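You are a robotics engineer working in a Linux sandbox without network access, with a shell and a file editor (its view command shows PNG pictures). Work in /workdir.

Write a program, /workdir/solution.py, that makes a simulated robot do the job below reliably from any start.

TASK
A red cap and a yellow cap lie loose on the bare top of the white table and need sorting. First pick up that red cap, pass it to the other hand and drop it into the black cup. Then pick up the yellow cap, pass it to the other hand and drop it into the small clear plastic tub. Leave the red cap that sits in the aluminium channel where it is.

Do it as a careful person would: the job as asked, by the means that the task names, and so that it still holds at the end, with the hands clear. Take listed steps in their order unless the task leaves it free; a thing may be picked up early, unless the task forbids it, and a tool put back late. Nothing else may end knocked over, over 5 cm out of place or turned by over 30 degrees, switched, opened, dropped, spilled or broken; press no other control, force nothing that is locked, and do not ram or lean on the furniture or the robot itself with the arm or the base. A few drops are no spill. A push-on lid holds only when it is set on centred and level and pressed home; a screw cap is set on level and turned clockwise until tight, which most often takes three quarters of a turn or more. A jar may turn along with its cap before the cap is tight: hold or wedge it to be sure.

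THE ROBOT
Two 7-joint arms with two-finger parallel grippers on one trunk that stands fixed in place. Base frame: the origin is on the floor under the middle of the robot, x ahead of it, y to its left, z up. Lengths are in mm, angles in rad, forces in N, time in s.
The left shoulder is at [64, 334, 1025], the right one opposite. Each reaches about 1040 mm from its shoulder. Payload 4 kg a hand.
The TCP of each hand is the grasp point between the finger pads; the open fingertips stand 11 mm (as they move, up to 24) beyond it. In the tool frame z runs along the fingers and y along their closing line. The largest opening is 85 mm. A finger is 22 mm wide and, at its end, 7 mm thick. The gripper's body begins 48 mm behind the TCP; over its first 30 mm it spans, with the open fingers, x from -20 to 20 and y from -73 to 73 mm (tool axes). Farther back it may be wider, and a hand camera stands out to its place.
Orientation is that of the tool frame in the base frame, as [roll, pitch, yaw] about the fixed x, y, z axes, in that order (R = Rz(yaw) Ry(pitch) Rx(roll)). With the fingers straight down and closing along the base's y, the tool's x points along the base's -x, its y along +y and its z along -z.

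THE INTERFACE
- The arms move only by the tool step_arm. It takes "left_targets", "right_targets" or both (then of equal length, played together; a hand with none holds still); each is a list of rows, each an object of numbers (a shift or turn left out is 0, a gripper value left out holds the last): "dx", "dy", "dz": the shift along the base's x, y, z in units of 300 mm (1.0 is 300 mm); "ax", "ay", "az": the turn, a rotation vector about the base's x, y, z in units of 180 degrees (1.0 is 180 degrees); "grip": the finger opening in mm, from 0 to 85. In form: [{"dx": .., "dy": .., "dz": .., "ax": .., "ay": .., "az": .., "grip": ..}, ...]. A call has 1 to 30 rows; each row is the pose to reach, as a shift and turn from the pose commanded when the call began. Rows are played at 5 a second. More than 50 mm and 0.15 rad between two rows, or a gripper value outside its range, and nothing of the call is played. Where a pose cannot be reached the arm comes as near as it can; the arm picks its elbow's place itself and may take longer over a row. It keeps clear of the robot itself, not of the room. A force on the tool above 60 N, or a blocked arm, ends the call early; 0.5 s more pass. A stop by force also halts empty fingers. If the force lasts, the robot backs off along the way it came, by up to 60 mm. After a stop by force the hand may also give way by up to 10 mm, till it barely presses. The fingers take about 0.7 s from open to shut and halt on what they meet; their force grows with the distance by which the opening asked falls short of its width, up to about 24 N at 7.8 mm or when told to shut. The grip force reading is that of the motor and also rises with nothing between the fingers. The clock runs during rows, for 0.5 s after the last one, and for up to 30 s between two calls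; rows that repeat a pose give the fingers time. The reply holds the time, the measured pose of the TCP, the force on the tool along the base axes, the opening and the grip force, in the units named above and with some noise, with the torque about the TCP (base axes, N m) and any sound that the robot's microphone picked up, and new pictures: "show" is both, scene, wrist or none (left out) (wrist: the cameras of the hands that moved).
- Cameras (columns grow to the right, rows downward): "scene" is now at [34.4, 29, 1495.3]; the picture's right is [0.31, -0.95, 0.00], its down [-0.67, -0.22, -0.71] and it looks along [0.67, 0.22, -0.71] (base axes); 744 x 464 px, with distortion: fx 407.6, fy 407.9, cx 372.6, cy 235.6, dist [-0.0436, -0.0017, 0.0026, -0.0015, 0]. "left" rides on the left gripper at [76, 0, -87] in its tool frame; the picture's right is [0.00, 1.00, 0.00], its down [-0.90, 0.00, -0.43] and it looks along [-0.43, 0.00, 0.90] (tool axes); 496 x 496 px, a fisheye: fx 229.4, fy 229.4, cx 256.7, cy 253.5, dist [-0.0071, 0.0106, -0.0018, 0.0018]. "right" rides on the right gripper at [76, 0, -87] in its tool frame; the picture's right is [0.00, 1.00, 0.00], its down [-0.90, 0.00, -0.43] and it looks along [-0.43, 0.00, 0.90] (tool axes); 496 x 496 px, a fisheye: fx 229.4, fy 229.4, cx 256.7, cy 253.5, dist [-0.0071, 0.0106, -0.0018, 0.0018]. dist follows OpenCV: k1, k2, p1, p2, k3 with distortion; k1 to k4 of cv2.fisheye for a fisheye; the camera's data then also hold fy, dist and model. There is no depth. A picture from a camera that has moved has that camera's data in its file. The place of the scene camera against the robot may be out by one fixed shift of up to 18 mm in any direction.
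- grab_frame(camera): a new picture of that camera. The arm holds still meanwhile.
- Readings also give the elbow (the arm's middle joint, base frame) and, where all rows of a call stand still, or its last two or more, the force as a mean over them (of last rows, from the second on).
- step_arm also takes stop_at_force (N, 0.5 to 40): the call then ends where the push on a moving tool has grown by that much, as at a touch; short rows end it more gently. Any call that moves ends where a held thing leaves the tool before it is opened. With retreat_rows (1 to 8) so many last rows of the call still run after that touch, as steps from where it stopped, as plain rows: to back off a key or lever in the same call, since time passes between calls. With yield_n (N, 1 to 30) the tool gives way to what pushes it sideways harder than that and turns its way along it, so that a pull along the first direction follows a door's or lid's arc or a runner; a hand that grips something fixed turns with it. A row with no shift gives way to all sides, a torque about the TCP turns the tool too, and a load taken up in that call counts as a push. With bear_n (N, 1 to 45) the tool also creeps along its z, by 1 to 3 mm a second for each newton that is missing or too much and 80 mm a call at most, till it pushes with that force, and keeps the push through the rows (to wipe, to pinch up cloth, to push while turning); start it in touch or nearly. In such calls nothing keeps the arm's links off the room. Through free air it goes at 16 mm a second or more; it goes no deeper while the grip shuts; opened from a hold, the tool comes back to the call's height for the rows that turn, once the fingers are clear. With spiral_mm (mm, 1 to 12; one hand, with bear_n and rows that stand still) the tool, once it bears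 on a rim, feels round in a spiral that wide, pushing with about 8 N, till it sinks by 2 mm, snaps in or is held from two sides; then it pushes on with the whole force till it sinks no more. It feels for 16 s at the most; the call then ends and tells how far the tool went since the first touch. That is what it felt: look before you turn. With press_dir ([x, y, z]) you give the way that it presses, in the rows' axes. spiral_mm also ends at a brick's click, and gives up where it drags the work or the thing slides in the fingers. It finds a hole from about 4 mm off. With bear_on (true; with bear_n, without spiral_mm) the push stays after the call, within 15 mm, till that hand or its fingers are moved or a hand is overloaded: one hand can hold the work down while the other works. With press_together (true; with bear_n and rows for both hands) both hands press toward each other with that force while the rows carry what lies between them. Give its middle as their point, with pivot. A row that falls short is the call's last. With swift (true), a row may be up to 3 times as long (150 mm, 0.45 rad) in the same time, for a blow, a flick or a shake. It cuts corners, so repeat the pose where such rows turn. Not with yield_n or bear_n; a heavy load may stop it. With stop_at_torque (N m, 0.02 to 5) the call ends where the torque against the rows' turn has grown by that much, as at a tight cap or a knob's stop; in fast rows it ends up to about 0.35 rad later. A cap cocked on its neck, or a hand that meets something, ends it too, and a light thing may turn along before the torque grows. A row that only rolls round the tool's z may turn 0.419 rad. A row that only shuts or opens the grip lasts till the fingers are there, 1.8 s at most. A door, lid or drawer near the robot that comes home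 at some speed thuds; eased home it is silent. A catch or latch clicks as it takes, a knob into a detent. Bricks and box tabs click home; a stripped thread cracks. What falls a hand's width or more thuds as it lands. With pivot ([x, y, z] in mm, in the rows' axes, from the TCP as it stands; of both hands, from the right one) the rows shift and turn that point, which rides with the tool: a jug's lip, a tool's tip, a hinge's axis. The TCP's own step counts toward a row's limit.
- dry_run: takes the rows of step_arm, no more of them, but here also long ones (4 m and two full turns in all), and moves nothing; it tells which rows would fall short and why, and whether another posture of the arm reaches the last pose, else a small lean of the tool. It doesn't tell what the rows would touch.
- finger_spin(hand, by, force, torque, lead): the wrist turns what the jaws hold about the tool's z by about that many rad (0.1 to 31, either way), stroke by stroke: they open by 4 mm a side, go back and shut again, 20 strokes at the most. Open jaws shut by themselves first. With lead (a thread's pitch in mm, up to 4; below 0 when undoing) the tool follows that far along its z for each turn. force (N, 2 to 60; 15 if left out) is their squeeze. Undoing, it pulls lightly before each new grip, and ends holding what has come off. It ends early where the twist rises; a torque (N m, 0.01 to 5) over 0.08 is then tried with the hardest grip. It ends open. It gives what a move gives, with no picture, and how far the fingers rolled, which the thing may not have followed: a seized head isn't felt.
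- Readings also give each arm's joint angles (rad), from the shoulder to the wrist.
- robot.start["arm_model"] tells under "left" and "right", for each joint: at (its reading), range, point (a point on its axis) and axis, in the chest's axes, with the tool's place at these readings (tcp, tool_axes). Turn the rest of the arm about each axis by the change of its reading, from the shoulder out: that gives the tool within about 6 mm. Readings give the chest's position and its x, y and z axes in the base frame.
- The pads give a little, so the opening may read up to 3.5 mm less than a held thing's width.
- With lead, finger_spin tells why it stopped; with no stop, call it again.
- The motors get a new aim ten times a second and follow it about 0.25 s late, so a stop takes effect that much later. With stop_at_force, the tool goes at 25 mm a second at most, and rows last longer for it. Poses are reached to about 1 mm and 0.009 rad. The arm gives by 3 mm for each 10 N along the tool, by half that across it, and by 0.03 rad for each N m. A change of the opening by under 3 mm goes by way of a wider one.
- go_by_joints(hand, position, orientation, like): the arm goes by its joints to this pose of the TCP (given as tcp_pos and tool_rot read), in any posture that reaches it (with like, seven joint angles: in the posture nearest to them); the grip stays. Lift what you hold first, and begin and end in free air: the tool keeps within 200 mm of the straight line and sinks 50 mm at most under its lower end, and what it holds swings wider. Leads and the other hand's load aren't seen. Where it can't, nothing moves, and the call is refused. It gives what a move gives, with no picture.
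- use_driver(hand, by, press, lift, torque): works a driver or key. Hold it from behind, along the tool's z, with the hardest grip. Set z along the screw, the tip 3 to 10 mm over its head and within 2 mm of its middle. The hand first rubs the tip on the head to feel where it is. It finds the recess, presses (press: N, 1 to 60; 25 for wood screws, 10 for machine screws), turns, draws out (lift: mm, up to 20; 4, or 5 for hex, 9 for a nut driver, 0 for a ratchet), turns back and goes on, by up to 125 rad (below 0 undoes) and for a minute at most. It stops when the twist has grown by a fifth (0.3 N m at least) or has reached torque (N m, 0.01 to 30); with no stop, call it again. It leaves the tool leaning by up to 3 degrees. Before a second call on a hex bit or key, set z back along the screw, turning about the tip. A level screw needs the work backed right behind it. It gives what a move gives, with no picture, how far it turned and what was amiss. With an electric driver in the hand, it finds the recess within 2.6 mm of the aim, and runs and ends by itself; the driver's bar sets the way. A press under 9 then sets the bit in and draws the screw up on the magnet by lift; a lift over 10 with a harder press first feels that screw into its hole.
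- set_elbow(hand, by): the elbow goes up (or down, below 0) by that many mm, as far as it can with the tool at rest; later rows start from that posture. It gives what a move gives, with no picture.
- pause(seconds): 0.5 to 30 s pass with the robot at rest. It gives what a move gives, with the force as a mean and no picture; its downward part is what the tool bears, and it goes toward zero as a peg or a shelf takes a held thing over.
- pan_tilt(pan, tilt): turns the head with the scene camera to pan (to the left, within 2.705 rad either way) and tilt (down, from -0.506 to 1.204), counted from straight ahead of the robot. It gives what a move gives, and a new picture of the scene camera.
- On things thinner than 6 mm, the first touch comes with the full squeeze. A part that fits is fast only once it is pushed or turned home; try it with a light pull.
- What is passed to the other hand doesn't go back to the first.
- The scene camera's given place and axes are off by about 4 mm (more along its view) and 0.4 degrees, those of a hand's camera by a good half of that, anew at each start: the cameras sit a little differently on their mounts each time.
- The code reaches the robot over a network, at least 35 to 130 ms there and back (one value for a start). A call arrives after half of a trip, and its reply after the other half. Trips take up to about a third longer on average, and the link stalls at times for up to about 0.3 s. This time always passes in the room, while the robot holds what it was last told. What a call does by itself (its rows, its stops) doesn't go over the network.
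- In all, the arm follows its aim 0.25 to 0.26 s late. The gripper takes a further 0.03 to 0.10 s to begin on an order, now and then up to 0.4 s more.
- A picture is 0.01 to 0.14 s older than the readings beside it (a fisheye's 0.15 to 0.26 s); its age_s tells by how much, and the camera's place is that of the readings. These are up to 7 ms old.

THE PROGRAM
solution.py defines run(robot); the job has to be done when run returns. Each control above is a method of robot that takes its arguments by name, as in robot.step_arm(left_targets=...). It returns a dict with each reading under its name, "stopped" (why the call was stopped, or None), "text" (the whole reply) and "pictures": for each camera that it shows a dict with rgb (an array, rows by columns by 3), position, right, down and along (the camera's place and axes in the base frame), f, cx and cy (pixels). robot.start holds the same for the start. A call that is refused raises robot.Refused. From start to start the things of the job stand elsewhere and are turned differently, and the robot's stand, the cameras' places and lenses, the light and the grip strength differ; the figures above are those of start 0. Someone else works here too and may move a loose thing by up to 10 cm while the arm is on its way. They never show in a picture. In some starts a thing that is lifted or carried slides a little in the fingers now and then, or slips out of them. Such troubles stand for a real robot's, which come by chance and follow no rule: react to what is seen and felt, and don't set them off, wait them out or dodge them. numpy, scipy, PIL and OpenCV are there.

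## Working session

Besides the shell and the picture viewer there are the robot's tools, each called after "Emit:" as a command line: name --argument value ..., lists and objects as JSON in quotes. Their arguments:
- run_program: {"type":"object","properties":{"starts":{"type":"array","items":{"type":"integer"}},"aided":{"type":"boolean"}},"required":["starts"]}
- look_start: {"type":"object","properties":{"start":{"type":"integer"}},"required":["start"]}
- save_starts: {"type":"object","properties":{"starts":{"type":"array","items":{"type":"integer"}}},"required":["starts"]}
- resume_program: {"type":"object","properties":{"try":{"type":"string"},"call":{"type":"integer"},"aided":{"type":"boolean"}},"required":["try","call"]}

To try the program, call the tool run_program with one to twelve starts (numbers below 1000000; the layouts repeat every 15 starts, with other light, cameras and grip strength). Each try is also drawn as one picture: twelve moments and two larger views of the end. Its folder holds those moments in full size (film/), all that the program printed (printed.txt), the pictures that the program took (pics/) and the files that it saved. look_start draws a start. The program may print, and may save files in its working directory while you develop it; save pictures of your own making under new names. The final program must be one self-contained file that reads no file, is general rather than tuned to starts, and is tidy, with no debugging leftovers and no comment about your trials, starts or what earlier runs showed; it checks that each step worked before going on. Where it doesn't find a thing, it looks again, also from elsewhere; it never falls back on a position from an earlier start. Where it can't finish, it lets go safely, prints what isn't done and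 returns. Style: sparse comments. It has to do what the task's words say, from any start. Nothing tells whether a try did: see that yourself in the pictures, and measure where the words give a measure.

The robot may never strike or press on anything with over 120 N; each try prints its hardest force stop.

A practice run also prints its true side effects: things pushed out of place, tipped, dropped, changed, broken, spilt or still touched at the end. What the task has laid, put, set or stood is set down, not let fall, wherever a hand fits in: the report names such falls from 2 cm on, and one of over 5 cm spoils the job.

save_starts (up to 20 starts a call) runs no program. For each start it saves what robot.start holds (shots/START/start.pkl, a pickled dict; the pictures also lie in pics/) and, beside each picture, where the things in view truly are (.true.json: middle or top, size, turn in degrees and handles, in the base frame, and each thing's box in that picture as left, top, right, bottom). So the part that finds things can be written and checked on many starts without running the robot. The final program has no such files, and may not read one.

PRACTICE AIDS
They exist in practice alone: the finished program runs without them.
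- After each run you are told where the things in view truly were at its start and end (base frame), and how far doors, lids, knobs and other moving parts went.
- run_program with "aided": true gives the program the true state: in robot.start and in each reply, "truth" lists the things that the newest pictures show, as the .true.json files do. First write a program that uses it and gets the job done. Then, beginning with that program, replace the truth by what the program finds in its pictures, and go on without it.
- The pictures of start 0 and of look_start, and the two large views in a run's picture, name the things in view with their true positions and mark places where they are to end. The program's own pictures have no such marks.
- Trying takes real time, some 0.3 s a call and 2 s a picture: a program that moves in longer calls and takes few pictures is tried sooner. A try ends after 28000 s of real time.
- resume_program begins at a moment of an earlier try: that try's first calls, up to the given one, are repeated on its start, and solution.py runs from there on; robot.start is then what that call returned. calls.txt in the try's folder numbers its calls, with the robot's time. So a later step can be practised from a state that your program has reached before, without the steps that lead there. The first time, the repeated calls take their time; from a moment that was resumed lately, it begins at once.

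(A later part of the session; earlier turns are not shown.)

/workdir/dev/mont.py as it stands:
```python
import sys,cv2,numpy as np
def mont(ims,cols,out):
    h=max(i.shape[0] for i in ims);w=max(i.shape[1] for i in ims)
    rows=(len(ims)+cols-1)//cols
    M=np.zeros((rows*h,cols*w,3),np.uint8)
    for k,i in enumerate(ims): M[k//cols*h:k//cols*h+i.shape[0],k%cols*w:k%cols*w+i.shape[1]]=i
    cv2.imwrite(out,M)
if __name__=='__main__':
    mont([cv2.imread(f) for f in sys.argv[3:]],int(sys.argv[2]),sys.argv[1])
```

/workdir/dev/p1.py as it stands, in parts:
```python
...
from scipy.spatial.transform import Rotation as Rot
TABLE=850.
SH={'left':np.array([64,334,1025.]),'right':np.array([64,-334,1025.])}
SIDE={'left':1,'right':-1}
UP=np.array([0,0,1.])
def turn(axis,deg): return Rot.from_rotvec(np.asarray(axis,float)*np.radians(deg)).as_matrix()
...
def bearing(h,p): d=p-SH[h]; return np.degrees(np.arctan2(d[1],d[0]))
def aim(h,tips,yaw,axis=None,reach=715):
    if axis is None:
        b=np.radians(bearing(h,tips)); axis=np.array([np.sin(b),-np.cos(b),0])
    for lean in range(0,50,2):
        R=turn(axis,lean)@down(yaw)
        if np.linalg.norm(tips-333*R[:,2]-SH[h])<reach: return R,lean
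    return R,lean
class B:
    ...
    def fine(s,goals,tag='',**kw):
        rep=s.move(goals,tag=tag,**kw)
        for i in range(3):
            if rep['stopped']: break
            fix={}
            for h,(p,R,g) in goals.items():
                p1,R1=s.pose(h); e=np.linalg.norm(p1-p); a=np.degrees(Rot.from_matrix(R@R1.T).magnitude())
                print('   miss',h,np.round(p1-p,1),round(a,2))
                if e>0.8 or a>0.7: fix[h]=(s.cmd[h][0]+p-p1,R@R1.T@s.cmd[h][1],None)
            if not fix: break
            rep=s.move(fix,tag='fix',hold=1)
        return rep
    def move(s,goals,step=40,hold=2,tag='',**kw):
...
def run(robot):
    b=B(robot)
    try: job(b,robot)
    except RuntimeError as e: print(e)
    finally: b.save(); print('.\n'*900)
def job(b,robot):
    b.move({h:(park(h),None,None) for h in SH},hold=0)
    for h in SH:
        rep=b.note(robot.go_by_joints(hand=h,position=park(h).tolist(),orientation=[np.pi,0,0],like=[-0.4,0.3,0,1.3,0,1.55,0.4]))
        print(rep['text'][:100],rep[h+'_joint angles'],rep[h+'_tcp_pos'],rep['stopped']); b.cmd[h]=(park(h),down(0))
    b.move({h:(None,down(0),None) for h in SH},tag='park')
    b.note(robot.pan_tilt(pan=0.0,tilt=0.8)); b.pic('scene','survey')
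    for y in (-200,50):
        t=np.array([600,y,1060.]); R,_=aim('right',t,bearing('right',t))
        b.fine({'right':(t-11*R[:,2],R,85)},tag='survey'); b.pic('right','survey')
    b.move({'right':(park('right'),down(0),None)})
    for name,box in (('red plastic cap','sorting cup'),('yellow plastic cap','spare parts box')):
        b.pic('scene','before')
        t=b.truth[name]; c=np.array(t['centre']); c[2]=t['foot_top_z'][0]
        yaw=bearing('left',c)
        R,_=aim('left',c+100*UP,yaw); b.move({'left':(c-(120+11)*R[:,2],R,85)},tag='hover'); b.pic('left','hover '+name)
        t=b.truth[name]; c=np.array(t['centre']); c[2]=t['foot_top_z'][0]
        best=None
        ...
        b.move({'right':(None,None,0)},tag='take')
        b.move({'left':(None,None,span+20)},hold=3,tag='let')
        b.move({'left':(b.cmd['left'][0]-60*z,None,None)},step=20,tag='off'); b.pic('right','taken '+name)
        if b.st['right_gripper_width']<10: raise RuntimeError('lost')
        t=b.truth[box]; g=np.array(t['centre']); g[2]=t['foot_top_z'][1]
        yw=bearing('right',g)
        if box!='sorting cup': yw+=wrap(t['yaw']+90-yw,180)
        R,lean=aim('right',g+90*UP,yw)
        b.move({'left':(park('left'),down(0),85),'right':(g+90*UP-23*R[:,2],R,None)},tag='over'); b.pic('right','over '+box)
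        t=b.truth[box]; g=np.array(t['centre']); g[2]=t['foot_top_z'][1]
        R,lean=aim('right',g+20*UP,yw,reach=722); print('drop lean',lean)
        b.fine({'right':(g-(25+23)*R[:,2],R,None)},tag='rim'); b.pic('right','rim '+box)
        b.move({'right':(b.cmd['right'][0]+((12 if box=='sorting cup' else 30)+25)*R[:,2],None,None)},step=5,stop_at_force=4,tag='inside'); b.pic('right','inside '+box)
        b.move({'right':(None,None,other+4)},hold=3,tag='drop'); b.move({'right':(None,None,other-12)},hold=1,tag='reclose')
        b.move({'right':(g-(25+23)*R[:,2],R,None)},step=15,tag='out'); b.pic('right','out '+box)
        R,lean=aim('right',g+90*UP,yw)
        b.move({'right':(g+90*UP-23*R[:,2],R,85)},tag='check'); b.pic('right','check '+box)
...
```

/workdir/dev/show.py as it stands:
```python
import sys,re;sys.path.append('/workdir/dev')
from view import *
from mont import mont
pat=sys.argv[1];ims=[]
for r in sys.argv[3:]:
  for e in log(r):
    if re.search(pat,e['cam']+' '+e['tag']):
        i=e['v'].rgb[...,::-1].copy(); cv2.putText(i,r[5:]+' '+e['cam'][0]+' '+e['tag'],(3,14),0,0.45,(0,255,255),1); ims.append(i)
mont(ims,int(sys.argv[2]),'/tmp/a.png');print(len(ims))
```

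Emit:
run_program --starts '[1]' --aided true

```text
start 1: the program ran to its end; ended at 159 s after 114 calls; force stops 0; side effects: none; picture: runs/005_start1/film.png
truly, at the start (base frame, mm): red plastic cap middle [759.0, 205.0, 855.0], turned -2.0 degrees; sorting cup middle [873.0, -267.0, 882.0], turned 131.0 degrees; yellow plastic cap middle [653.0, 310.0, 855.0], turned -95.0 degrees; spare parts box middle [641.0, -92.0, 880.0], turned -35.0 degrees
truly, at the end (base frame, mm): sorting cup middle [872.0, -265.0, 882.0], turned 131.0 degrees; yellow plastic cap middle [635.0, -101.0, 859.0], turned -123.0 degrees; spare parts box middle [641.0, -92.0, 880.0], turned -35.0 degrees
truly, parts that move: pen release button slides from 0 (shut) to 2 (open) mm: -0 at the start, -0 to -0 on the way, -0 at the end; top left table drawer slides from 0 (shut) to 380 (open) mm: 0 at the start, 0 to 0 on the way, 0 at the end; vacuum regulator knob turns from -60 (shut) to 60 (open) degrees: -0 at the start, -0 to -0 on the way, -0 at the end; pump switch turns from -10 (shut) to 10 (open) degrees: -10 at the start, -10 to -10 on the way, -10 at the end; top right table drawer slides from 0 (shut) to 380 (open) mm: 0 at the start, 0 to 0 on the way, 0 at the end
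.3] err [1.5, 2.2, 1.6] 0.2 F [0.3, 0.2, 0.3] w 27.9 [0.6, 0.9, 0.5, 1.0, -0.4, 1.4, 0.8] el [341.0, -149.0, 1282.0] 
reclose r [640.8, -93.2, 904.4] err [1.4, 2.2, 1.7] 0.2 F [-0.1, 1.1, 0.9] w 11.8 [0.6, 0.9, 0.5, 1.0, -0.4, 1.4, 0.8] el [341.0, -149.0, 1282.0] 
out r [642.8, -91.1, 960.2] err [1.8, 0.9, 1.2] 0.6 F [0.6, 0.0, 0.3] w 11.7 [0.6, 0.9, 0.5, 0.8, -0.4, 1.5, 0.8] el [338.0, -159.0, 1291.0] 
check r [645.5, -91.4, 1026.2] err [4.5, 0.6, 2.2] 0.6 F [-0.3, 0.0, 0.4] w 84.7 [0.5, 0.9, 0.5, 0.6, -0.4, 1.7, 0.7] el [344.0, -176.0, 1294.0] 
park r [422.3, -468.3, 1162.9] err [2.3, 1.7, 2.9] 0.6 F [0.3, -1.2, 0.6] w 84.7 [0.3, 0.2, 0.9, 1.3, -0.2, 1.7, 0.6] el [154.0, -309.0, 1435.0] 
.
.
.
.
.
.
.
.
.
.
.
.
.
.
.
.
.
.
.
.
.
.
.
.
.
.
.
.
.
.
.
.
.
.
.
.
.
.
.
.
.
.
.
.
.
.
.
.
.
.
.
.
.
.
.
.
.
.
.
.
.
.
.
.
.
.
.
.
.
.
.
.
.
.
.
.
.
.
.
.
.
.
.
.
.
.
.
.
.
.
.
.
.
.
.
.
.
.
.
.
.
.
.
.
.
.
.
.
.
.
.
.
.
.
.
.
.
.
.
.
.
.
.
.
.
.
.
.
.
.
.
.
.
.
.
.
.
.
.
.
.
.
.
.
.
.
.
.
.
.
.
.
.
.
.
.
.
.
.
.
.
.
.
.
.
.
.
.
.
.
.
.
.
.
.
.
.
.
.
.
.
.
.
.
.
.
.
.
.
.
.
.
.
.
.
.
.
.
.
.
.
.
.
.
.
.
.
.
.
.
.
.
.
.
.
.
.
.
.
.
.
.
.
.
.
.
.
.
.
.
.
.
.
.
.
.
.
.
.
.
.
.
.
.
.
.
.
.
.
.
.
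.
.
.
.
.
.
.
.
.
.
.
.
.
.
.
.
.
.
.
.
.
.
.
.
.
.
.
.
.
.
.
.
.
.
.
.
.
.
.
.
.
.
.
.
.
.
.
.
.
.
.
.
.
.
.
.
.
.
.
.
.
.
.
.
.
.
.
.
.
.
.
.
.
.
.
.
.
.
.
.
.
.
.
.
.
.
.
.
.
.
.
.
.
.
.
.
.
.
.
.
.
.
.
.
.
.
.
.
.
.
.
.
.
.
.
.
.
.
.
.
.
.
.
.
.
.
.
.
.
.
.
.
.
.
.
.
.
.
.
.
.
.
.
.
.
.
.
.
.
.
.
.
.
.
.
.
.
.
.
.
.
.
.
.
.
.
.
.
.
.
.
.
.
.
.
.
.
.
.
.
.
.
.
.
.
.
.
.
.
.
.
.
.
.
.
.
.
.
.
.
.
.
.
.
.
.
.
.
.
.
.
.
.
.
.
.
.
.
.
.
.
.
.
.
.
.
.
.
.
.
.
.
.
.
.
.
.
.
.
.
.
.
.
.
.
.
.
.
.
.
.
.
.
.
.
.
.
.
.
.
.
.
.
.
.
.
.
.
.
.
.
.
.
.
.
.
.
.
.
.
.
.
.
.
.
.
.
.
.
.
.
.
.
.
.
.
.
.
.
.
.
.
.
.
.
.
.
.
.
.
.
.
.
.
.
.
.
.
.
.
.
.
.
.
.
.
.
.
.
.
.
.
.
.
.
.
.
.
.
.
.
.
.
.
.
.
.
.
.
.
.
.
.
.
.
.
.
.
.
.
.
.
.
.
.
.
.
.
.
.
.
.
.
.
.
.
.
.
.
.
.
.
.
.
.
.
.
.
.
.
.
.
.
.
.
.
.
.
.
.
.
.
.
.
.
.
.
.
.
.
.
.
.
.
.
.
.
.
.
.
.
.
.
.
.
.
.
.
.
.
.
.
.
.
.
.
.
.
.
.
.
.
.
.
.
.
.
.
.
.
.
.
.
.
.
.
.
.
.
.
.
.
.
.
.
.
.
.
.
.
.
.
.
.
.
.
.
.
.
.
.
.
.
.
.
.
.
.
.
.
.
.
.
.
.
.
.
.
.
.
.
.
.
.
.
.
.
.
.
.
.
.
.
.
.
.
.
.
.
.
.
.
.
.
.
.
.
.
.
.
.
.
.
.
.
.
.
.
.
.
.
.
.
.
.
.
.
.
.
.
.
.
.
.
.
.
.
.
.
.
.
.
.
.
.
.
.
.
.
.
.
.
.
.
.
.
.
.
.
.
.
.
.
.
.
.
.
.
.
.
.
.
.
.
.
.
.
.
.
.
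.
.
.
.
.
.
.
.
.
.
.
.
.
.
.
.
.
.
.
.
.
.
.
.
.
.
.
.
.
.
.
.
.
.
.
.
.
.
.
.
.
.
.
.
.
.
.
.
.
```

```bash
cd /workdir; grep -v '^\.$' runs/005_start1/printed.txt | sed 's/ el .*\] / /' | cut -c1-180 | tail -n +10
```

```text
left_contact_f [-0.414, 0.176, -0.052, 1.297, 0.01, 1.667, 0.368] [420.0, -470.0, 1160.6] None
park l [419.9, 469.7, 1160.0] err [-0.1, -0.3, 0.0] 0.2 F [0.2, -0.9, -0.4] w 85.1 [-0.4, 0.2, -0.1, 1.3, 0.0, 1.7, 0.4] 
park r [420.0, -470.0, 1160.4] err [0.0, 0.0, 0.4] 0.3 F [-0.3, 0.1, 0.0] w 85.1 [-0.4, 0.2, -0.1, 1.3, 0.0, 1.7, 0.4] 
survey r [598.1, -195.9, 1071.6] err [-1.9, 4.1, 0.6] 0.2 F [1.2, -0.8, -0.4] w 85.1 [0.2, 0.6, -0.2, 0.9, 0.1, 1.6, -0.1] 
   miss right [-1.9  4.1  0.6] 0.18
fix r [599.9, -201.2, 1070.4] err [-2.0, 2.9, 0.0] 0.2 F [-0.4, -0.4, -0.7] w 85.1 [0.2, 0.6, -0.2, 0.9, 0.1, 1.6, -0.0] 
   miss right [-0.1 -1.2 -0.6] 0.07
fix r [601.2, -201.1, 1070.3] err [-0.8, 1.8, -0.7] 0.2 F [0.1, 0.4, -0.4] w 85.1 [0.2, 0.6, -0.2, 0.9, 0.1, 1.6, -0.0] 
   miss right [ 1.2 -1.1 -0.7] 0.46
fix r [600.9, -199.8, 1071.4] err [0.1, 2.0, -0.3] 0.2 F [0.3, 0.7, 0.2] w 85.1 [0.2, 0.6, -0.2, 0.9, 0.1, 1.6, -0.0] 
survey r [597.2, 47.6, 1072.1] err [-1.6, -1.5, 1.2] 0.2 F [0.4, 0.6, -0.3] w 85.1 [0.6, 0.8, -0.2, 0.5, 0.2, 1.7, -0.0] 
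   miss right [-1.6 -1.5  1.2] 0.21
fix r [599.1, 50.0, 1070.6] err [-1.2, -0.6, 0.9] 0.4 F [-0.4, -0.1, -0.1] w 85.1 [0.6, 0.8, -0.2, 0.5, 0.2, 1.7, -0.0] 
   miss right [ 0.3  0.9 -0.3] 0.21
fix r [598.9, 48.7, 1069.7] err [-1.1, -1.0, -0.3] 0.1 F [0.5, -0.1, 0.2] w 85.1 [0.6, 0.8, -0.2, 0.6, 0.2, 1.6, -0.0] 
   miss right [ 0.1 -0.4 -1.2] 0.49
fix r [599.0, 49.9, 1071.6] err [-0.8, -0.2, 0.4] 0.2 F [0.3, 0.4, 0.9] w 85.1 [0.6, 0.8, -0.2, 0.5, 0.2, 1.7, -0.0] 
 r [420.9, -469.1, 1161.8] err [0.9, 0.9, 1.8] 0.3 F [1.4, -0.5, 0.0] w 85.1 [-0.3, 0.2, 0.1, 1.3, -0.0, 1.7, 0.4] 
hover l [739.9, 208.6, 980.7] err [-1.2, 0.3, 1.0] 0.3 F [0.2, 0.2, 0.1] w 85.1 [0.1, 0.9, -0.1, 0.6, 0.1, 1.4, -0.0] 
grasp red plastic cap 2 24 -2.0000000000000036
pre0 l [757.4, 204.2, 948.6] err [-0.8, -0.8, 0.7] 0.3 F [-0.2, 0.0, -1.0] w 38.1 [0.2, 1.2, -0.0, 0.1, 0.0, 1.8, -0.1] 
pre l [755.5, 204.9, 890.4] err [-2.7, -0.1, 1.5] 0.3 F [0.2, -0.3, -0.8] w 38.1 [0.2, 1.1, 0.1, 0.5, -0.1, 1.5, -0.1] 
   miss left [-2.7 -0.1  1.5] 0.32
fix l [759.5, 204.7, 888.3] err [-1.4, -0.5, 0.9] 0.2 F [-0.5, -0.2, -0.5] w 38.1 [0.2, 1.2, 0.1, 0.4, -0.1, 1.6, -0.1] 
   miss left [ 1.3 -0.3 -0.6] 0.4
fix l [758.8, 205.8, 888.4] err [-0.8, 0.3, 0.3] 0.2 F [-0.5, 1.2, 0.6] w 38.1 [0.2, 1.1, 0.1, 0.4, -0.1, 1.5, -0.1] 
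   miss left [ 0.6  0.8 -0.5] 0.28
fix l [758.6, 205.0, 888.8] err [-0.5, 0.3, 0.2] 0.3 F [0.4, 0.9, 0.7] w 38.1 [0.2, 1.1, 0.1, 0.4, -0.1, 1.5, -0.1] 
pre l [757.9, 205.2, 889.6] err [-0.3, 0.2, 0.7] 0.4 F [-0.4, -0.2, 0.2] w 38.1 [0.2, 1.1, 0.1, 0.4, -0.1, 1.5, -0.1] 
   miss left [-0.3  0.2  0.7] 0.37
touch l [758.4, 205.5, 873.1] err [0.0, 0.0, 0.0] 0.0 F [-1.7, 0.3, 1.2] w 38.1 [0.2, 1.1, 0.1, 0.5, -0.1, 1.5, -0.1] stopped in row 11 (left hand): the force on the tool changed b
touch height 850.1817039405296
back l [758.0, 204.8, 874.1] err [-0.4, -0.7, -0.4] 0.1 F [0.2, -0.4, 1.3] w 38.1 [0.2, 1.1, 0.1, 0.5, -0.1, 1.5, -0.1] 
close l [757.9, 204.6, 874.3] err [-0.5, -0.9, -0.2] 0.4 F [0.7, -0.3, 0.4] w 24.0 [0.2, 1.1, 0.1, 0.5, -0.1, 1.5, -0.1] 
lift l [758.3, 204.6, 899.3] err [-0.1, -0.9, -0.2] 0.4 F [0.9, 0.0, -0.6] w 24.0 [0.2, 1.1, 0.1, 0.4, -0.1, 1.6, -0.1] 
lift2 l [756.1, 205.5, 981.7] err [0.2, -0.1, -1.1] 0.5 F [-1.0, 0.5, -0.8] w 24.0 [0.2, 1.0, 0.1, 0.5, -0.1, 1.5, -0.1] 
meet l [640.4, 102.0, 1052.7] err [0.4, -0.8, -2.5] 0.4 F [0.1, 0.0, -1.4] w 24.0 [-0.6, 1.5, -1.3, 1.3, -0.5, 1.0, 2.0] 
meet r [640.1, -11.1, 1076.8] err [0.1, 0.8, 0.6] 0.6 F [-0.2, -0.6, 0.3] w 54.3 [-0.2, 0.9, -0.3, 1.3, -1.2, 1.3, 0.5] 
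   miss left [ 0.4 -0.8 -2.5] 0.37
   miss right [0.1 0.8 0.6] 0.57
fix l [640.1, 103.0, 1056.2] err [0.5, -0.6, -1.4] 0.1 F [0.0, -1.0, 0.4] w 24.0 [-0.6, 1.5, -1.3, 1.3, -0.5, 1.0, 2.0] 
fix r [639.9, -10.6, 1075.8] err [0.0, 2.1, 0.2] 0.4 F [-0.1, 1.3, -0.2] w 54.3 [-0.2, 0.9, -0.3, 1.3, -1.2, 1.3, 0.5] 
   miss left [0.1 0.2 1. ] 0.41
   miss right [-0.1  1.3 -0.4] 0.21
fix l [640.1, 102.3, 1055.3] err [0.6, -1.1, -1.3] 0.4 F [-0.3, 1.0, -0.2] w 24.0 [-0.6, 1.5, -1.3, 1.3, -0.5, 1.0, 2.0] 
fix r [640.0, -12.7, 1075.7] err [-0.0, 1.3, -0.3] 0.2 F [-0.9, -0.6, 0.7] w 54.3 [-0.2, 0.9, -0.3, 1.3, -1.2, 1.3, 0.5] 
   miss left [ 0.1 -0.5  0.1] 0.44
   miss right [ 0.  -0.8 -0.5] 0.16
fix r [640.1, -11.3, 1076.9] err [0.1, 1.9, 0.4] 0.1 F [0.8, -1.2, 0.5] w 54.3 [-0.2, 0.9, -0.3, 1.3, -1.2, 1.3, 0.5] 
near r [640.3, 44.2, 1069.5] err [0.3, 1.9, 2.8] 0.2 F [0.7, 0.5, 0.6] w 54.3 [-0.1, 0.9, -0.4, 1.3, -1.3, 1.2, 0.5] 
   miss right [0.3 1.9 2.8] 0.21
fix r [641.4, 41.9, 1065.9] err [1.7, 1.6, 2.1] 0.4 F [0.0, -0.4, 0.9] w 54.3 [-0.1, 0.9, -0.4, 1.3, -1.3, 1.2, 0.5] 
   miss right [ 1.4 -0.4 -0.8] 0.44
fix r [639.4, 41.8, 1066.9] err [1.1, 1.1, 2.3] 0.2 F [-0.1, 0.5, 0.5] w 54.3 [-0.1, 0.9, -0.4, 1.3, -1.3, 1.2, 0.5] 
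   miss right [-0.6 -0.5  0.2] 0.31
in r [639.3, 65.0, 1064.3] err [1.0, 1.7, 3.7] 0.2 F [-0.2, 0.0, 0.0] w 54.3 [-0.0, 0.9, -0.4, 1.3, -1.3, 1.1, 0.5] 
take r [639.4, 65.0, 1063.8] err [1.1, 1.7, 3.2] 0.2 F [-0.3, -2.8, 0.2] w 30.0 [-0.0, 0.9, -0.4, 1.3, -1.3, 1.1, 0.5] 
let l [640.0, 102.5, 1055.5] err [0.5, -0.9, -1.1] 0.3 F [0.2, -0.1, 0.0] w 43.9 [-0.6, 1.5, -1.3, 1.3, -0.5, 1.0, 2.0] 
off l [640.4, 161.9, 1044.8] err [0.9, -0.6, -1.3] 0.3 F [0.4, 1.0, -1.3] w 43.9 [-0.7, 1.5, -1.3, 1.2, -0.5, 1.2, 2.0] 
over l [421.0, 470.7, 1161.5] err [1.0, 0.7, 1.5] 0.2 F [0.2, -1.0, 0.0] w 85.0 [-0.9, 0.2, -0.7, 1.3, 0.2, 1.7, 0.2] 
over r [862.0, -264.5, 1024.4] err [-0.2, 3.4, 0.1] 0.4 F [0.1, 0.4, -0.7] w 30.0 [0.2, 1.0, 0.4, 0.5, -0.3, 1.2, 0.1] 
drop lean 22
rim r [854.9, -268.4, 958.4] err [-0.2, 0.1, -0.1] 0.3 F [0.5, 1.1, 0.1] w 30.0 [0.1, 1.1, 0.3, 0.5, -0.3, 1.3, 0.1] 
   miss right [-0.2  0.1 -0.1] 0.32
inside r [869.2, -264.8, 925.2] err [0.3, 2.5, 1.0] 0.3 F [0.0, 1.0, -0.4] w 30.0 [0.1, 1.1, 0.3, 0.4, -0.3, 1.2, 0.1] 
drop r [869.2, -264.9, 925.5] err [0.3, 2.4, 1.3] 0.3 F [0.1, 0.2, -0.1] w 36.4 [0.1, 1.1, 0.3, 0.4, -0.3, 1.2, 0.1] 
reclose r [869.2, -265.0, 925.5] err [0.3, 2.3, 1.3] 0.2 F [0.1, -0.4, -0.2] w 18.4 [0.1, 1.1, 0.3, 0.4, -0.3, 1.2, 0.1] 
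out r [856.8, -266.3, 960.3] err [1.7, 2.2, 1.8] 0.2 F [-0.6, 0.5, 0.1] w 18.4 [0.1, 1.1, 0.3, 0.4, -0.3, 1.3, 0.1] 
check r [862.9, -266.3, 1024.5] err [0.7, 1.6, 0.2] 0.3 F [-0.3, -0.3, 0.1] w 85.1 [0.2, 1.0, 0.3, 0.5, -0.3, 1.2, 0.1] 
park r [421.3, -468.7, 1161.0] err [1.3, 1.3, 1.0] 0.5 F [-0.6, -0.3, 0.0] w 85.1 [0.0, 0.2, 0.5, 1.3, -0.1, 1.7, 0.5] 
hover l [651.1, 309.9, 983.7] err [-1.9, -0.1, 2.7] 0.0 F [0.0, 0.6, 0.2] w 85.0 [-0.2, 0.8, -0.6, 1.0, 0.4, 1.5, -0.2] 
grasp yellow plastic cap 0 30 -5.0000000000000036
pre0 l [652.2, 311.2, 949.9] err [-0.8, 1.2, 3.1] 0.3 F [-0.2, 0.0, -0.9] w 44.6 [-0.2, 0.8, -0.7, 1.0, 0.5, 1.4, -0.2] 
pre l [650.0, 308.9, 890.2] err [-3.0, -1.1, 2.4] 0.3 F [-0.7, 0.6, 0.4] w 44.6 [-0.2, 0.9, -0.6, 1.1, 0.5, 1.3, -0.3] 
   miss left [-3.  -1.1  2.4] 0.33
fix l [654.1, 309.7, 888.5] err [-1.9, -1.4, 3.2] 0.3 F [1.0, -0.1, -0.7] w 44.6 [-0.2, 0.9, -0.6, 1.1, 0.5, 1.3, -0.3] 
   miss left [ 1.1 -0.3  0.7] 0.26
fix l [653.1, 310.9, 886.3] err [-1.8, -0.5, 1.7] 0.4 F [1.5, 0.7, 0.2] w 44.6 [-0.3, 0.9, -0.6, 1.2, 0.5, 1.2, -0.3] 
   miss left [ 0.1  0.9 -1.5] 0.26
fix l [654.1, 309.7, 887.3] err [-0.7, -0.8, 1.2] 0.4 F [-0.5, -0.8, 0.7] w 44.6 [-0.2, 0.9, -0.6, 1.1, 0.5, 1.3, -0.2] 
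pre l [652.3, 309.6, 888.3] err [-0.7, -0.4, 0.5] 0.3 F [0.4, 0.3, -0.1] w 44.6 [-0.2, 0.9, -0.6, 1.1, 0.5, 1.3, -0.3] 
   miss left [-0.7 -0.4  0.5] 0.31
fix l [652.9, 309.6, 887.8] err [-0.8, -0.8, 0.6] 0.3 F [0.9, 0.0, -0.4] w 44.6 [-0.2, 0.9, -0.6, 1.1, 0.5, 1.2, -0.3] 
   miss left [-0.1 -0.4  0. ] 0.28
touch l [653.0, 309.3, 871.9] err [0.0, 0.0, 0.0] 0.0 F [-1.0, 0.3, 1.3] w 44.6 [-0.2, 0.9, -0.6, 1.2, 0.5, 1.2, -0.3] stopped in row 10 (left hand): the force on the tool changed 
touch height 850.1274864012944
back l [653.2, 309.3, 873.0] err [0.2, 0.0, -0.6] 0.0 F [-0.6, -0.1, 0.0] w 44.6 [-0.2, 0.9, -0.6, 1.2, 0.5, 1.2, -0.3] 
close l [653.3, 309.3, 873.5] err [0.3, 0.0, -0.1] 0.1 F [0.3, -0.2, 0.0] w 30.2 [-0.2, 0.9, -0.6, 1.2, 0.5, 1.2, -0.3] 
lift l [653.4, 310.3, 898.6] err [0.4, 1.0, -0.0] 0.1 F [-0.4, 0.0, -0.4] w 30.2 [-0.2, 0.9, -0.6, 1.1, 0.5, 1.3, -0.2] 
lift2 l [653.0, 309.9, 982.0] err [0.0, -0.1, -1.0] 0.1 F [-0.3, -0.5, -0.2] w 30.2 [-0.2, 0.8, -0.6, 1.0, 0.4, 1.5, -0.2] 
meet l [640.7, 103.7, 1055.9] err [0.7, 0.7, -0.1] 0.1 F [-1.1, 0.3, -0.2] w 30.2 [-0.6, 1.8, -1.8, 1.3, 0.2, 1.0, 1.5] 
meet r [642.4, -10.5, 1077.0] err [2.4, 1.8, 0.7] 0.4 F [0.9, 0.9, -0.3] w 48.3 [0.0, 0.9, 0.0, 1.3, -1.5, 1.5, 0.6] 
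   miss left [ 0.7  0.7 -0.1] 0.14
   miss right [2.4 1.8 0.7] 0.35
fix l [640.0, 102.6, 1056.4] err [0.7, 0.4, 0.4] 0.3 F [-0.6, -0.1, 0.5] w 30.2 [-0.6, 1.8, -1.8, 1.3, 0.2, 0.9, 1.5] 
fix r [638.8, -12.0, 1076.9] err [1.2, 2.1, 1.4] 0.7 F [0.3, 0.0, -0.4] w 48.3 [0.0, 0.8, 0.0, 1.3, -1.5, 1.5, 0.6] 
   miss left [ 0.  -0.4  0.4] 0.14
   miss right [-1.2  0.3  0.6] 0.31
fix r [640.7, -13.8, 1076.5] err [1.9, 0.5, 1.6] 0.6 F [0.9, 0.4, 0.0] w 48.3 [0.0, 0.8, 0.0, 1.3, -1.5, 1.5, 0.6] 
   miss left [0.  0.1 0.6] 0.09
   miss right [ 0.7 -1.5  0.2] 0.32
fix r [639.6, -11.1, 1076.3] err [1.5, 1.7, 1.6] 0.7 F [-0.1, 0.8, 0.6] w 48.3 [0.0, 0.8, 0.0, 1.3, -1.5, 1.5, 0.6] 
near r [641.9, 43.7, 1067.0] err [1.9, 1.8, 0.3] 0.5 F [0.1, -0.1, -0.2] w 48.3 [0.1, 0.9, 0.0, 1.3, -1.5, 1.4, 0.6] 
   miss right [1.9 1.8 0.3] 0.5
fix r [639.8, 41.2, 1066.9] err [1.7, 1.1, 0.5] 0.4 F [-0.1, -0.6, 1.0] w 48.3 [0.1, 0.9, 0.0, 1.3, -1.5, 1.4, 0.6] 
   miss right [-0.2 -0.7  0.2] 0.24
in r [640.3, 63.3, 1063.5] err [2.2, 0.6, 1.1] 0.3 F [0.5, 0.2, -0.3] w 48.3 [0.2, 0.9, 0.0, 1.3, -1.5, 1.3, 0.6] 
take r [640.3, 62.9, 1063.1] err [2.2, 0.2, 0.7] 0.3 F [0.7, -0.7, -0.6] w 23.9 [0.2, 0.9, 0.0, 1.3, -1.5, 1.3, 0.6] 
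let l [639.8, 103.2, 1056.6] err [0.5, 1.0, 0.6] 0.3 F [-0.1, 0.1, 0.4] w 50.1 [-0.6, 1.8, -1.9, 1.3, 0.2, 1.0, 1.4] 
off l [639.4, 163.8, 1046.0] err [0.1, 2.5, 0.4] 0.2 F [0.4, -0.4, 0.4] w 49.6 [-0.7, 1.8, -1.8, 1.2, 0.2, 1.1, 1.5] 
over l [422.1, 471.4, 1160.7] err [2.1, 1.4, 0.7] 0.3 F [0.2, -0.1, -0.1] w 85.3 [-1.2, 0.4, -1.2, 1.3, 0.4, 1.7, 0.0] 
over r [643.2, -89.9, 1024.7] err [2.2, 2.1, 0.7] 0.7 F [0.2, -0.4, 0.3] w 23.9 [0.5, 0.9, 0.5, 0.6, -0.4, 1.7, 0.7] 
drop lean 0
rim r [641.8, -87.2, 960.3] err [0.8, 4.8, 1.3] 0.6 F [-0.1, 0.7, 0.2] w 23.9 [0.6, 0.9, 0.5, 0.8, -0.4, 1.5, 0.8] 
   miss right [0.8 4.8 1.3] 0.57
fix r [641.8, -93.4, 959.0] err [1.6, 3.4, 1.3] 0.3 F [0.4, 0.1, -1.3] w 23.9 [0.6, 0.9, 0.5, 0.9, -0.4, 1.5, 0.8] 
   miss right [ 0.8 -1.4  0. ] 0.34
fix r [641.4, -92.1, 959.1] err [2.0, 3.3, 1.4] 0.3 F [-0.3, 0.1, -0.7] w 23.9 [0.6, 0.9, 0.5, 0.8, -0.4, 1.5, 0.8] 
   miss right [ 0.4 -0.1  0.1] 0.32
inside r [640.8, -93.3, 904.2] err [1.4, 2.1, 1.5] 0.3 F [-0.1, -0.2, 0.7] w 23.9 [0.6, 0.9, 0.5, 1.0, -0.4, 1.4, 0.8] 
drop r [640.9, -93.2, 904.3] err [1.5, 2.2, 1.6] 0.2 F [0.3, 0.2, 0.3] w 27.9 [0.6, 0.9, 0.5, 1.0, -0.4, 1.4, 0.8] 
reclose r [640.8, -93.2, 904.4] err [1.4, 2.2, 1.7] 0.2 F [-0.1, 1.1, 0.9] w 11.8 [0.6, 0.9, 0.5, 1.0, -0.4, 1.4, 0.8] 
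out r [642.8, -91.1, 960.2] err [1.8, 0.9, 1.2] 0.6 F [0.6, 0.0, 0.3] w 11.7 [0.6, 0.9, 0.5, 0.8, -0.4, 1.5, 0.8] 
check r [645.5, -91.4, 1026.2] err [4.5, 0.6, 2.2] 0.6 F [-0.3, 0.0, 0.4] w 84.7 [0.5, 0.9, 0.5, 0.6, -0.4, 1.7, 0.7] 
park r [422.3, -468.3, 1162.9] err [2.3, 1.7, 2.9] 0.6 F [0.3, -1.2, 0.6] w 84.7 [0.3, 0.2, 0.9, 1.3, -0.2, 1.7, 0.6] 
```

```bash
cd /workdir; python3 - <<'E'
s=open('dev/p1.py').read()
s=s.replace("TABLE=850.","TABLE=850.\nimport builtins\n_f=open('log.txt','w')\ndef print(*a): builtins.print(*a,file=_f,flush=True)")
s=s.replace("; print('.\\n'*900)","")
s=s.replace("except RuntimeError as e: print(e)","except RuntimeError as e: builtins.print(e)")
s=s.replace("if e>0.8 or a>0.7","if e>1.3 or a>0.8")
s=s.replace("b.fine({'right':(t-11*R[:,2],R,85)}","b.move({'right':(t-11*R[:,2],R,85)}")
s=s.replace("t=np.array([600,y,1060.]); R,_=aim('right',t,bearing('right',t))","t=np.array([620,y,1050.]); R,_=aim('right',t,bearing('right',t),reach=640)")
open('dev/p1.py','w').write(s)
E
cp dev/p1.py solution.py; python3 dev/show.py '(meet|near| in |taken) red|meet yel|(over|rim|check) |out sort' 4 runs/005_start1; python3 -c "
import cv2;i=cv2.imread('/tmp/a.png');cv2.imwrite('/tmp/a.png',cv2.resize(i,None,fx=.75,fy=.75,interpolation=cv2.INTER_AREA))"
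```

```text
15
```

View /tmp/a.png

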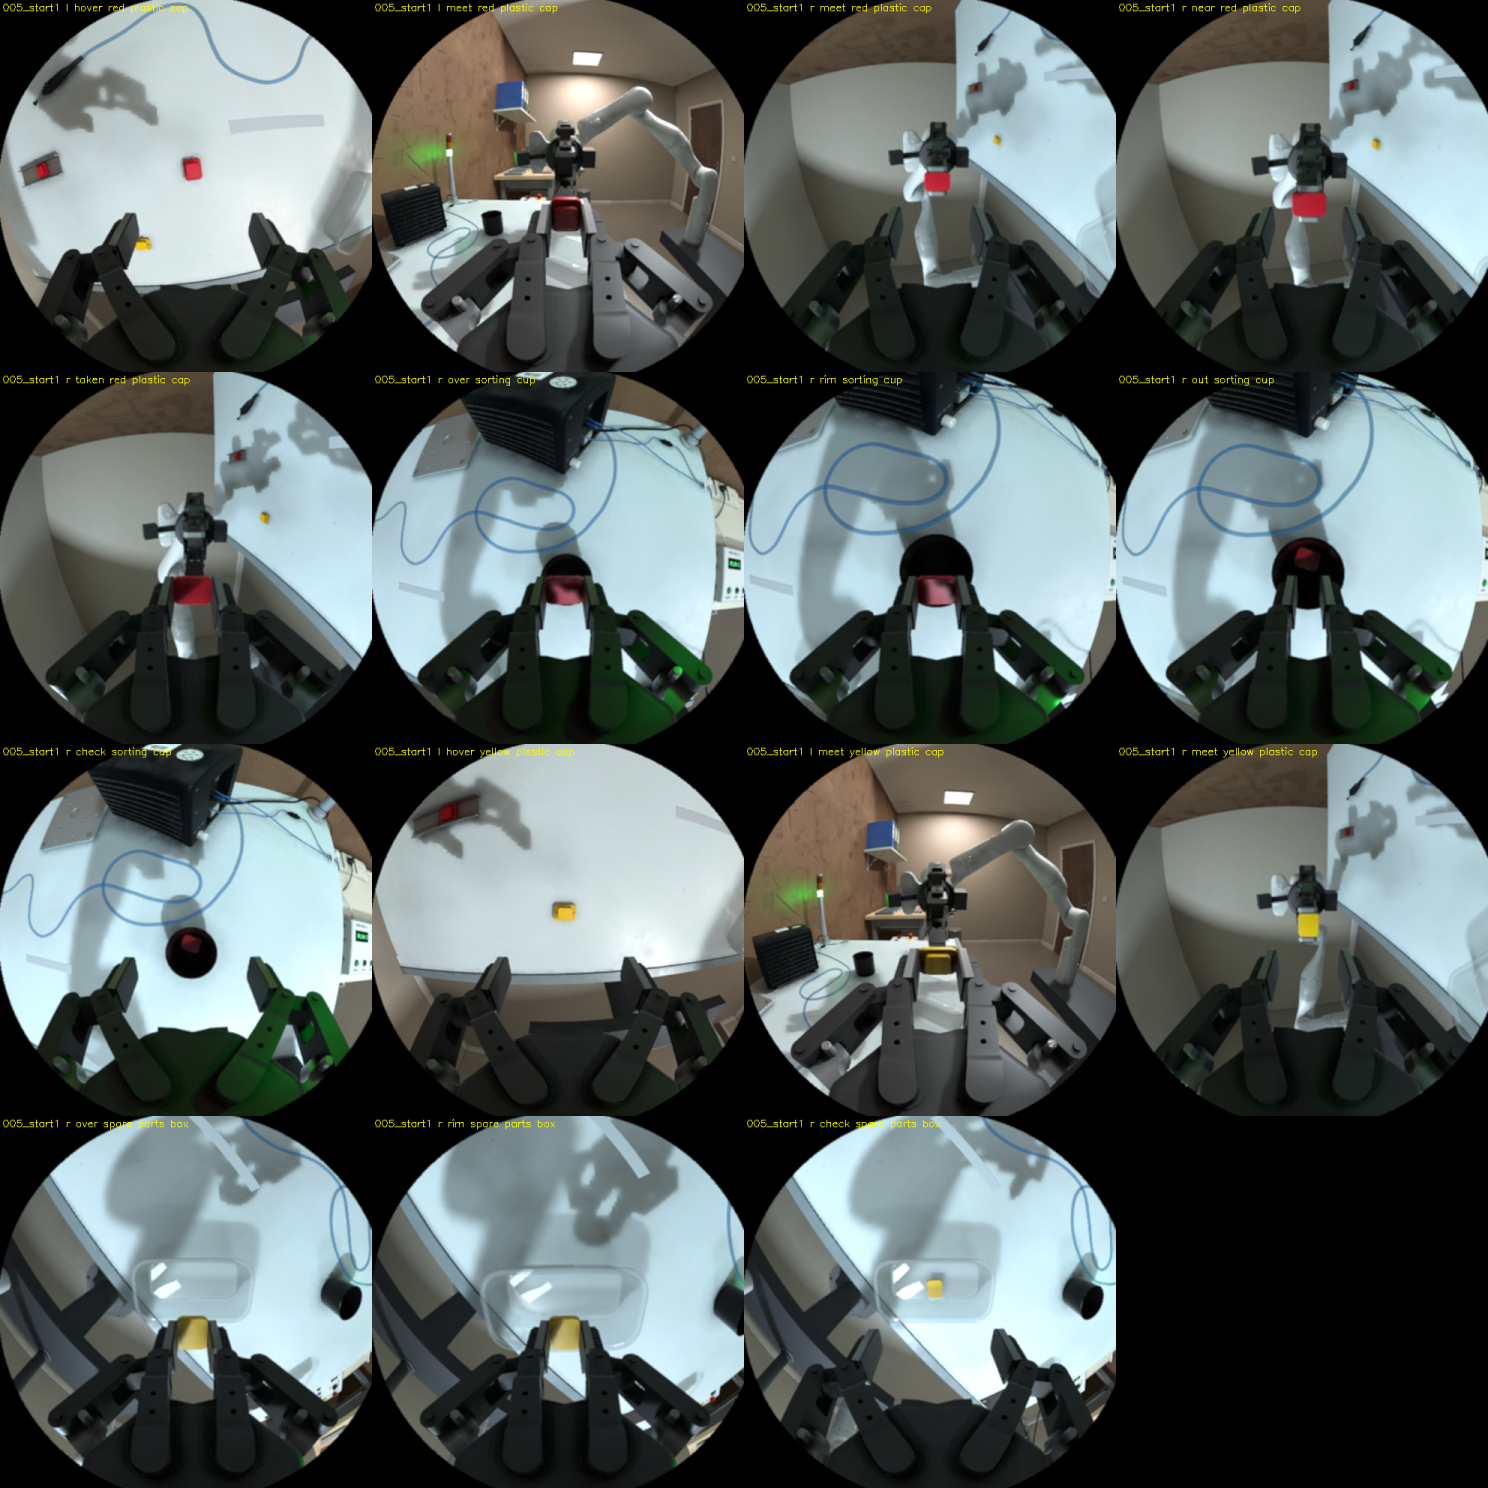

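```bash
cd /workdir; python3 - <<'E'
s=open('dev/p1.py').read()
s=s.replace("'right':(g+90*UP-23*R[:,2],R,None)},tag='over')","'right':(g+70*UP-23*R[:,2]-45*R[:,0],R,None)},tag='over')")
open('dev/p1.py','w').write(s)
E
cp dev/p1.py solution.py
```

```text
(no output)
```

Emit:
run_program --starts '[0,2,3,4,5,6,7]' --aided true

```text
start 0: the program ran to its end; ended at 132 s after 93 calls; force stops 0; side effects: none; picture: runs/006_start0/film.png
truly, at the start (base frame, mm): red plastic cap middle [661.0, 419.0, 855.0], turned -152.0 degrees; sorting cup middle [765.0, -143.0, 882.0], turned -29.0 degrees; yellow plastic cap middle [515.0, 161.0, 855.0], turned -170.0 degrees; spare parts box middle [612.0, -3.0, 880.0], turned -19.0 degrees
truly, at the end (base frame, mm): sorting cup middle [765.0, -143.0, 882.0], turned -29.0 degrees; yellow plastic cap middle [630.0, -10.0, 859.0], turned -22.0 degrees; spare parts box middle [612.0, -3.0, 880.0], turned -19.0 degrees; sensor cable middle [670.0, -593.0, 838.0]
truly, parts that move: vacuum regulator knob turns from -60 (shut) to 60 (open) degrees: -0 at the start, -0 to -0 on the way, -0 at the end; pen release button slides from 0 (shut) to 2 (open) mm: -0 at the start, -0 to -0 on the way, -0 at the end; top left table drawer slides from 0 (shut) to 380 (open) mm: 0 at the start, 0 to 0 on the way, 0 at the end; top right table drawer slides from 0 (shut) to 380 (open) mm: 0 at the start, 0 to 0 on the way, 0 at the end

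start 2: the program ran to its end; ended at 142 s after 93 calls; force stops 0; side effects: none; picture: runs/006_start2/film.png
truly, at the start (base frame, mm): red plastic cap middle [613.0, 85.0, 855.0], turned 159.0 degrees; sorting cup middle [767.0, -219.0, 882.0], turned -147.0 degrees; yellow plastic cap middle [521.0, 80.0, 855.0], turned -167.0 degrees; spare parts box middle [590.0, -194.0, 880.0], turned -68.0 degrees
truly, at the end (base frame, mm): sorting cup middle [767.0, -220.0, 882.0], turned -147.0 degrees; yellow plastic cap middle [583.0, -206.0, 859.0], turned -92.0 degrees; spare parts box middle [590.0, -194.0, 880.0], turned -68.0 degrees; sensor cable middle [670.0, -642.0, 838.0]
truly, parts that move: vacuum regulator knob turns from -60 (shut) to 60 (open) degrees: -0 at the start, -0 to -0 on the way, -0 at the end; pen release button slides from 0 (shut) to 2 (open) mm: -0 at the start, -0 to -0 on the way, -0 at the end; top right table drawer slides from 0 (shut) to 380 (open) mm: 0 at the start, 0 to 0 on the way, 0 at the end

start 3: the program ran to its end; ended at 139 s after 97 calls; force stops 0; side effects: none; picture: runs/006_start3/film.png
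truly, at the start (base frame, mm): red plastic cap middle [646.0, 375.0, 855.0], turned 114.0 degrees; sorting cup middle [757.0, -281.0, 882.0], turned 74.0 degrees; yellow plastic cap middle [661.0, 119.0, 855.0], turned -8.0 degrees; spare parts box middle [548.0, 93.0, 880.0], turned 101.0 degrees
truly, at the end (base frame, mm): red plastic cap middle [759.0, -267.0, 859.0], turned -12.0 degrees; sorting cup middle [757.0, -281.0, 882.0], turned 74.0 degrees; yellow plastic cap middle [549.0, 94.0, 859.0], turned 11.0 degrees; spare parts box middle [548.0, 93.0, 880.0], turned 101.0 degrees; sensor cable middle [670.0, -643.0, 838.0]
truly, parts that move: vacuum regulator knob turns from -60 (shut) to 60 (open) degrees: -0 at the start, -0 to -0 on the way, -0 at the end; pen release button slides from 0 (shut) to 2 (open) mm: -0 at the start, -0 to -0 on the way, -0 at the end; top left table drawer slides from 0 (shut) to 380 (open) mm: 0 at the start, 0 to 0 on the way, 0 at the end; top right table drawer slides from 0 (shut) to 380 (open) mm: 0 at the start, 0 to 0 on the way, 0 at the end

start 4: the program ran to its end; ended at 147 s after 99 calls; force stops 0; side effects: none; picture: runs/006_start4/film.png
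truly, at the start (base frame, mm): red plastic cap middle [633.0, 302.0, 855.0], turned -159.0 degrees; sorting cup middle [862.0, -202.0, 882.0], turned -23.0 degrees; yellow plastic cap middle [752.0, 191.0, 855.0], turned 13.0 degrees; spare parts box middle [680.0, 26.0, 880.0], turned -141.0 degrees
truly, at the end (base frame, mm): sorting cup middle [862.0, -202.0, 882.0], turned -23.0 degrees; yellow plastic cap middle [715.0, 39.0, 859.0], turned -76.0 degrees; spare parts box middle [680.0, 26.0, 880.0], turned -141.0 degrees
truly, parts that move: pen release button slides from 0 (shut) to 2 (open) mm: -0 at the start, -0 to -0 on the way, -0 at the end; top left table drawer slides from 0 (shut) to 380 (open) mm: 0 at the start, 0 to 0 on the way, 0 at the end; vacuum regulator knob turns from -60 (shut) to 60 (open) degrees: -0 at the start, -0 to -0 on the way, -0 at the end; top right table drawer slides from 0 (shut) to 380 (open) mm: 0 at the start, 0 to 0 on the way, 0 at the end

start 5: the program ran to its end; ended at 143 s after 95 calls; force stops 0; side effects: none; picture: runs/006_start5/film.png
truly, at the start (base frame, mm): red plastic cap middle [665.0, 297.0, 855.0], turned 175.0 degrees; sorting cup middle [799.0, -264.0, 882.0], turned 95.0 degrees; yellow plastic cap middle [604.0, 123.0, 855.0], turned -69.0 degrees; spare parts box middle [611.0, -69.0, 880.0], turned -122.0 degrees
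truly, at the end (base frame, mm): sorting cup middle [798.0, -263.0, 882.0], turned 94.0 degrees; yellow plastic cap middle [622.0, -62.0, 859.0], turned 161.0 degrees; spare parts box middle [611.0, -69.0, 880.0], turned -122.0 degrees
truly, parts that move: pen release button slides from 0 (shut) to 2 (open) mm: -0 at the start, -0 to -0 on the way, -0 at the end; top left table drawer slides from 0 (shut) to 380 (open) mm: 0 at the start, 0 to 0 on the way, 0 at the end; vacuum regulator knob turns from -60 (shut) to 60 (open) degrees: -0 at the start, -0 to -0 on the way, -0 at the end; top right table drawer slides from 0 (shut) to 380 (open) mm: 0 at the start, 0 to 0 on the way, 0 at the end

start 6: the program ran to its end; ended at 144 s after 97 calls; force stops 0; side effects: none; picture: runs/006_start6/film.png
truly, at the start (base frame, mm): red plastic cap middle [552.0, 411.0, 855.0], turned 34.0 degrees; sorting cup middle [762.0, -261.0, 882.0], turned 156.0 degrees; yellow plastic cap middle [689.0, 126.0, 855.0], turned 80.0 degrees; spare parts box middle [603.0, 128.0, 880.0], turned 90.0 degrees
truly, at the end (base frame, mm): red plastic cap middle [759.0, -255.0, 859.0], turned 19.0 degrees; sorting cup middle [762.0, -261.0, 882.0], turned 156.0 degrees; yellow plastic cap middle [620.0, 242.0, 859.0], turned -61.0 degrees; spare parts box middle [615.0, 216.0, 880.0], turned 90.0 degrees; sensor cable middle [670.0, -643.0, 838.0]
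truly, parts that move: pen release button slides from 0 (shut) to 2 (open) mm: -0 at the start, -0 to -0 on the way, -0 at the end; top left table drawer slides from 0 (shut) to 380 (open) mm: 0 at the start, 0 to 0 on the way, 0 at the end; top right table drawer slides from 0 (shut) to 380 (open) mm: 0 at the start, 0 to 0 on the way, 0 at the end; vacuum regulator knob turns from -60 (shut) to 60 (open) degrees: -0 at the start, -0 to -0 on the way, -0 at the end

start 7: the program ran to its end; ended at 56 s after 29 calls; force stops 0; side effects: none; picture: runs/006_start7/film.png
truly, at the start (base frame, mm): red plastic cap middle [707.0, 274.0, 855.0], turned -88.0 degrees; sorting cup middle [742.0, -332.0, 882.0], turned 15.0 degrees; yellow plastic cap middle [519.0, 157.0, 855.0], turned -127.0 degrees; spare parts box middle [625.0, 0.0, 880.0], turned 179.0 degrees
truly, at the end (base frame, mm): red plastic cap middle [501.0, 201.0, 858.0], turned -165.0 degrees; sorting cup middle [742.0, -332.0, 882.0], turned 15.0 degrees; yellow plastic cap middle [519.0, 157.0, 855.0], turned -127.0 degrees; spare parts box middle [625.0, 0.0, 880.0], turned 179.0 degrees; clear tape strip middle [757.0, 12.0, 850.0], turned -90.0 degrees; blue air hose middle [929.0, -137.0, 857.0]; red plastic cap middle [766.0, 418.0, 857.0], turned -89.0 degrees; vacuum pen middle [903.0, 342.0, 860.0], turned 106.0 degrees; aluminium channel middle [766.0, 432.0, 856.0], turned -91.0 degrees
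truly, parts that move: pen release button slides from 0 (shut) to 2 (open) mm: -0 at the start, -0 to -0 on the way, -0 at the end; top left table drawer slides from 0 (shut) to 380 (open) mm: 0 at the start, 0 to 0 on the way, 0 at the end
slip
```

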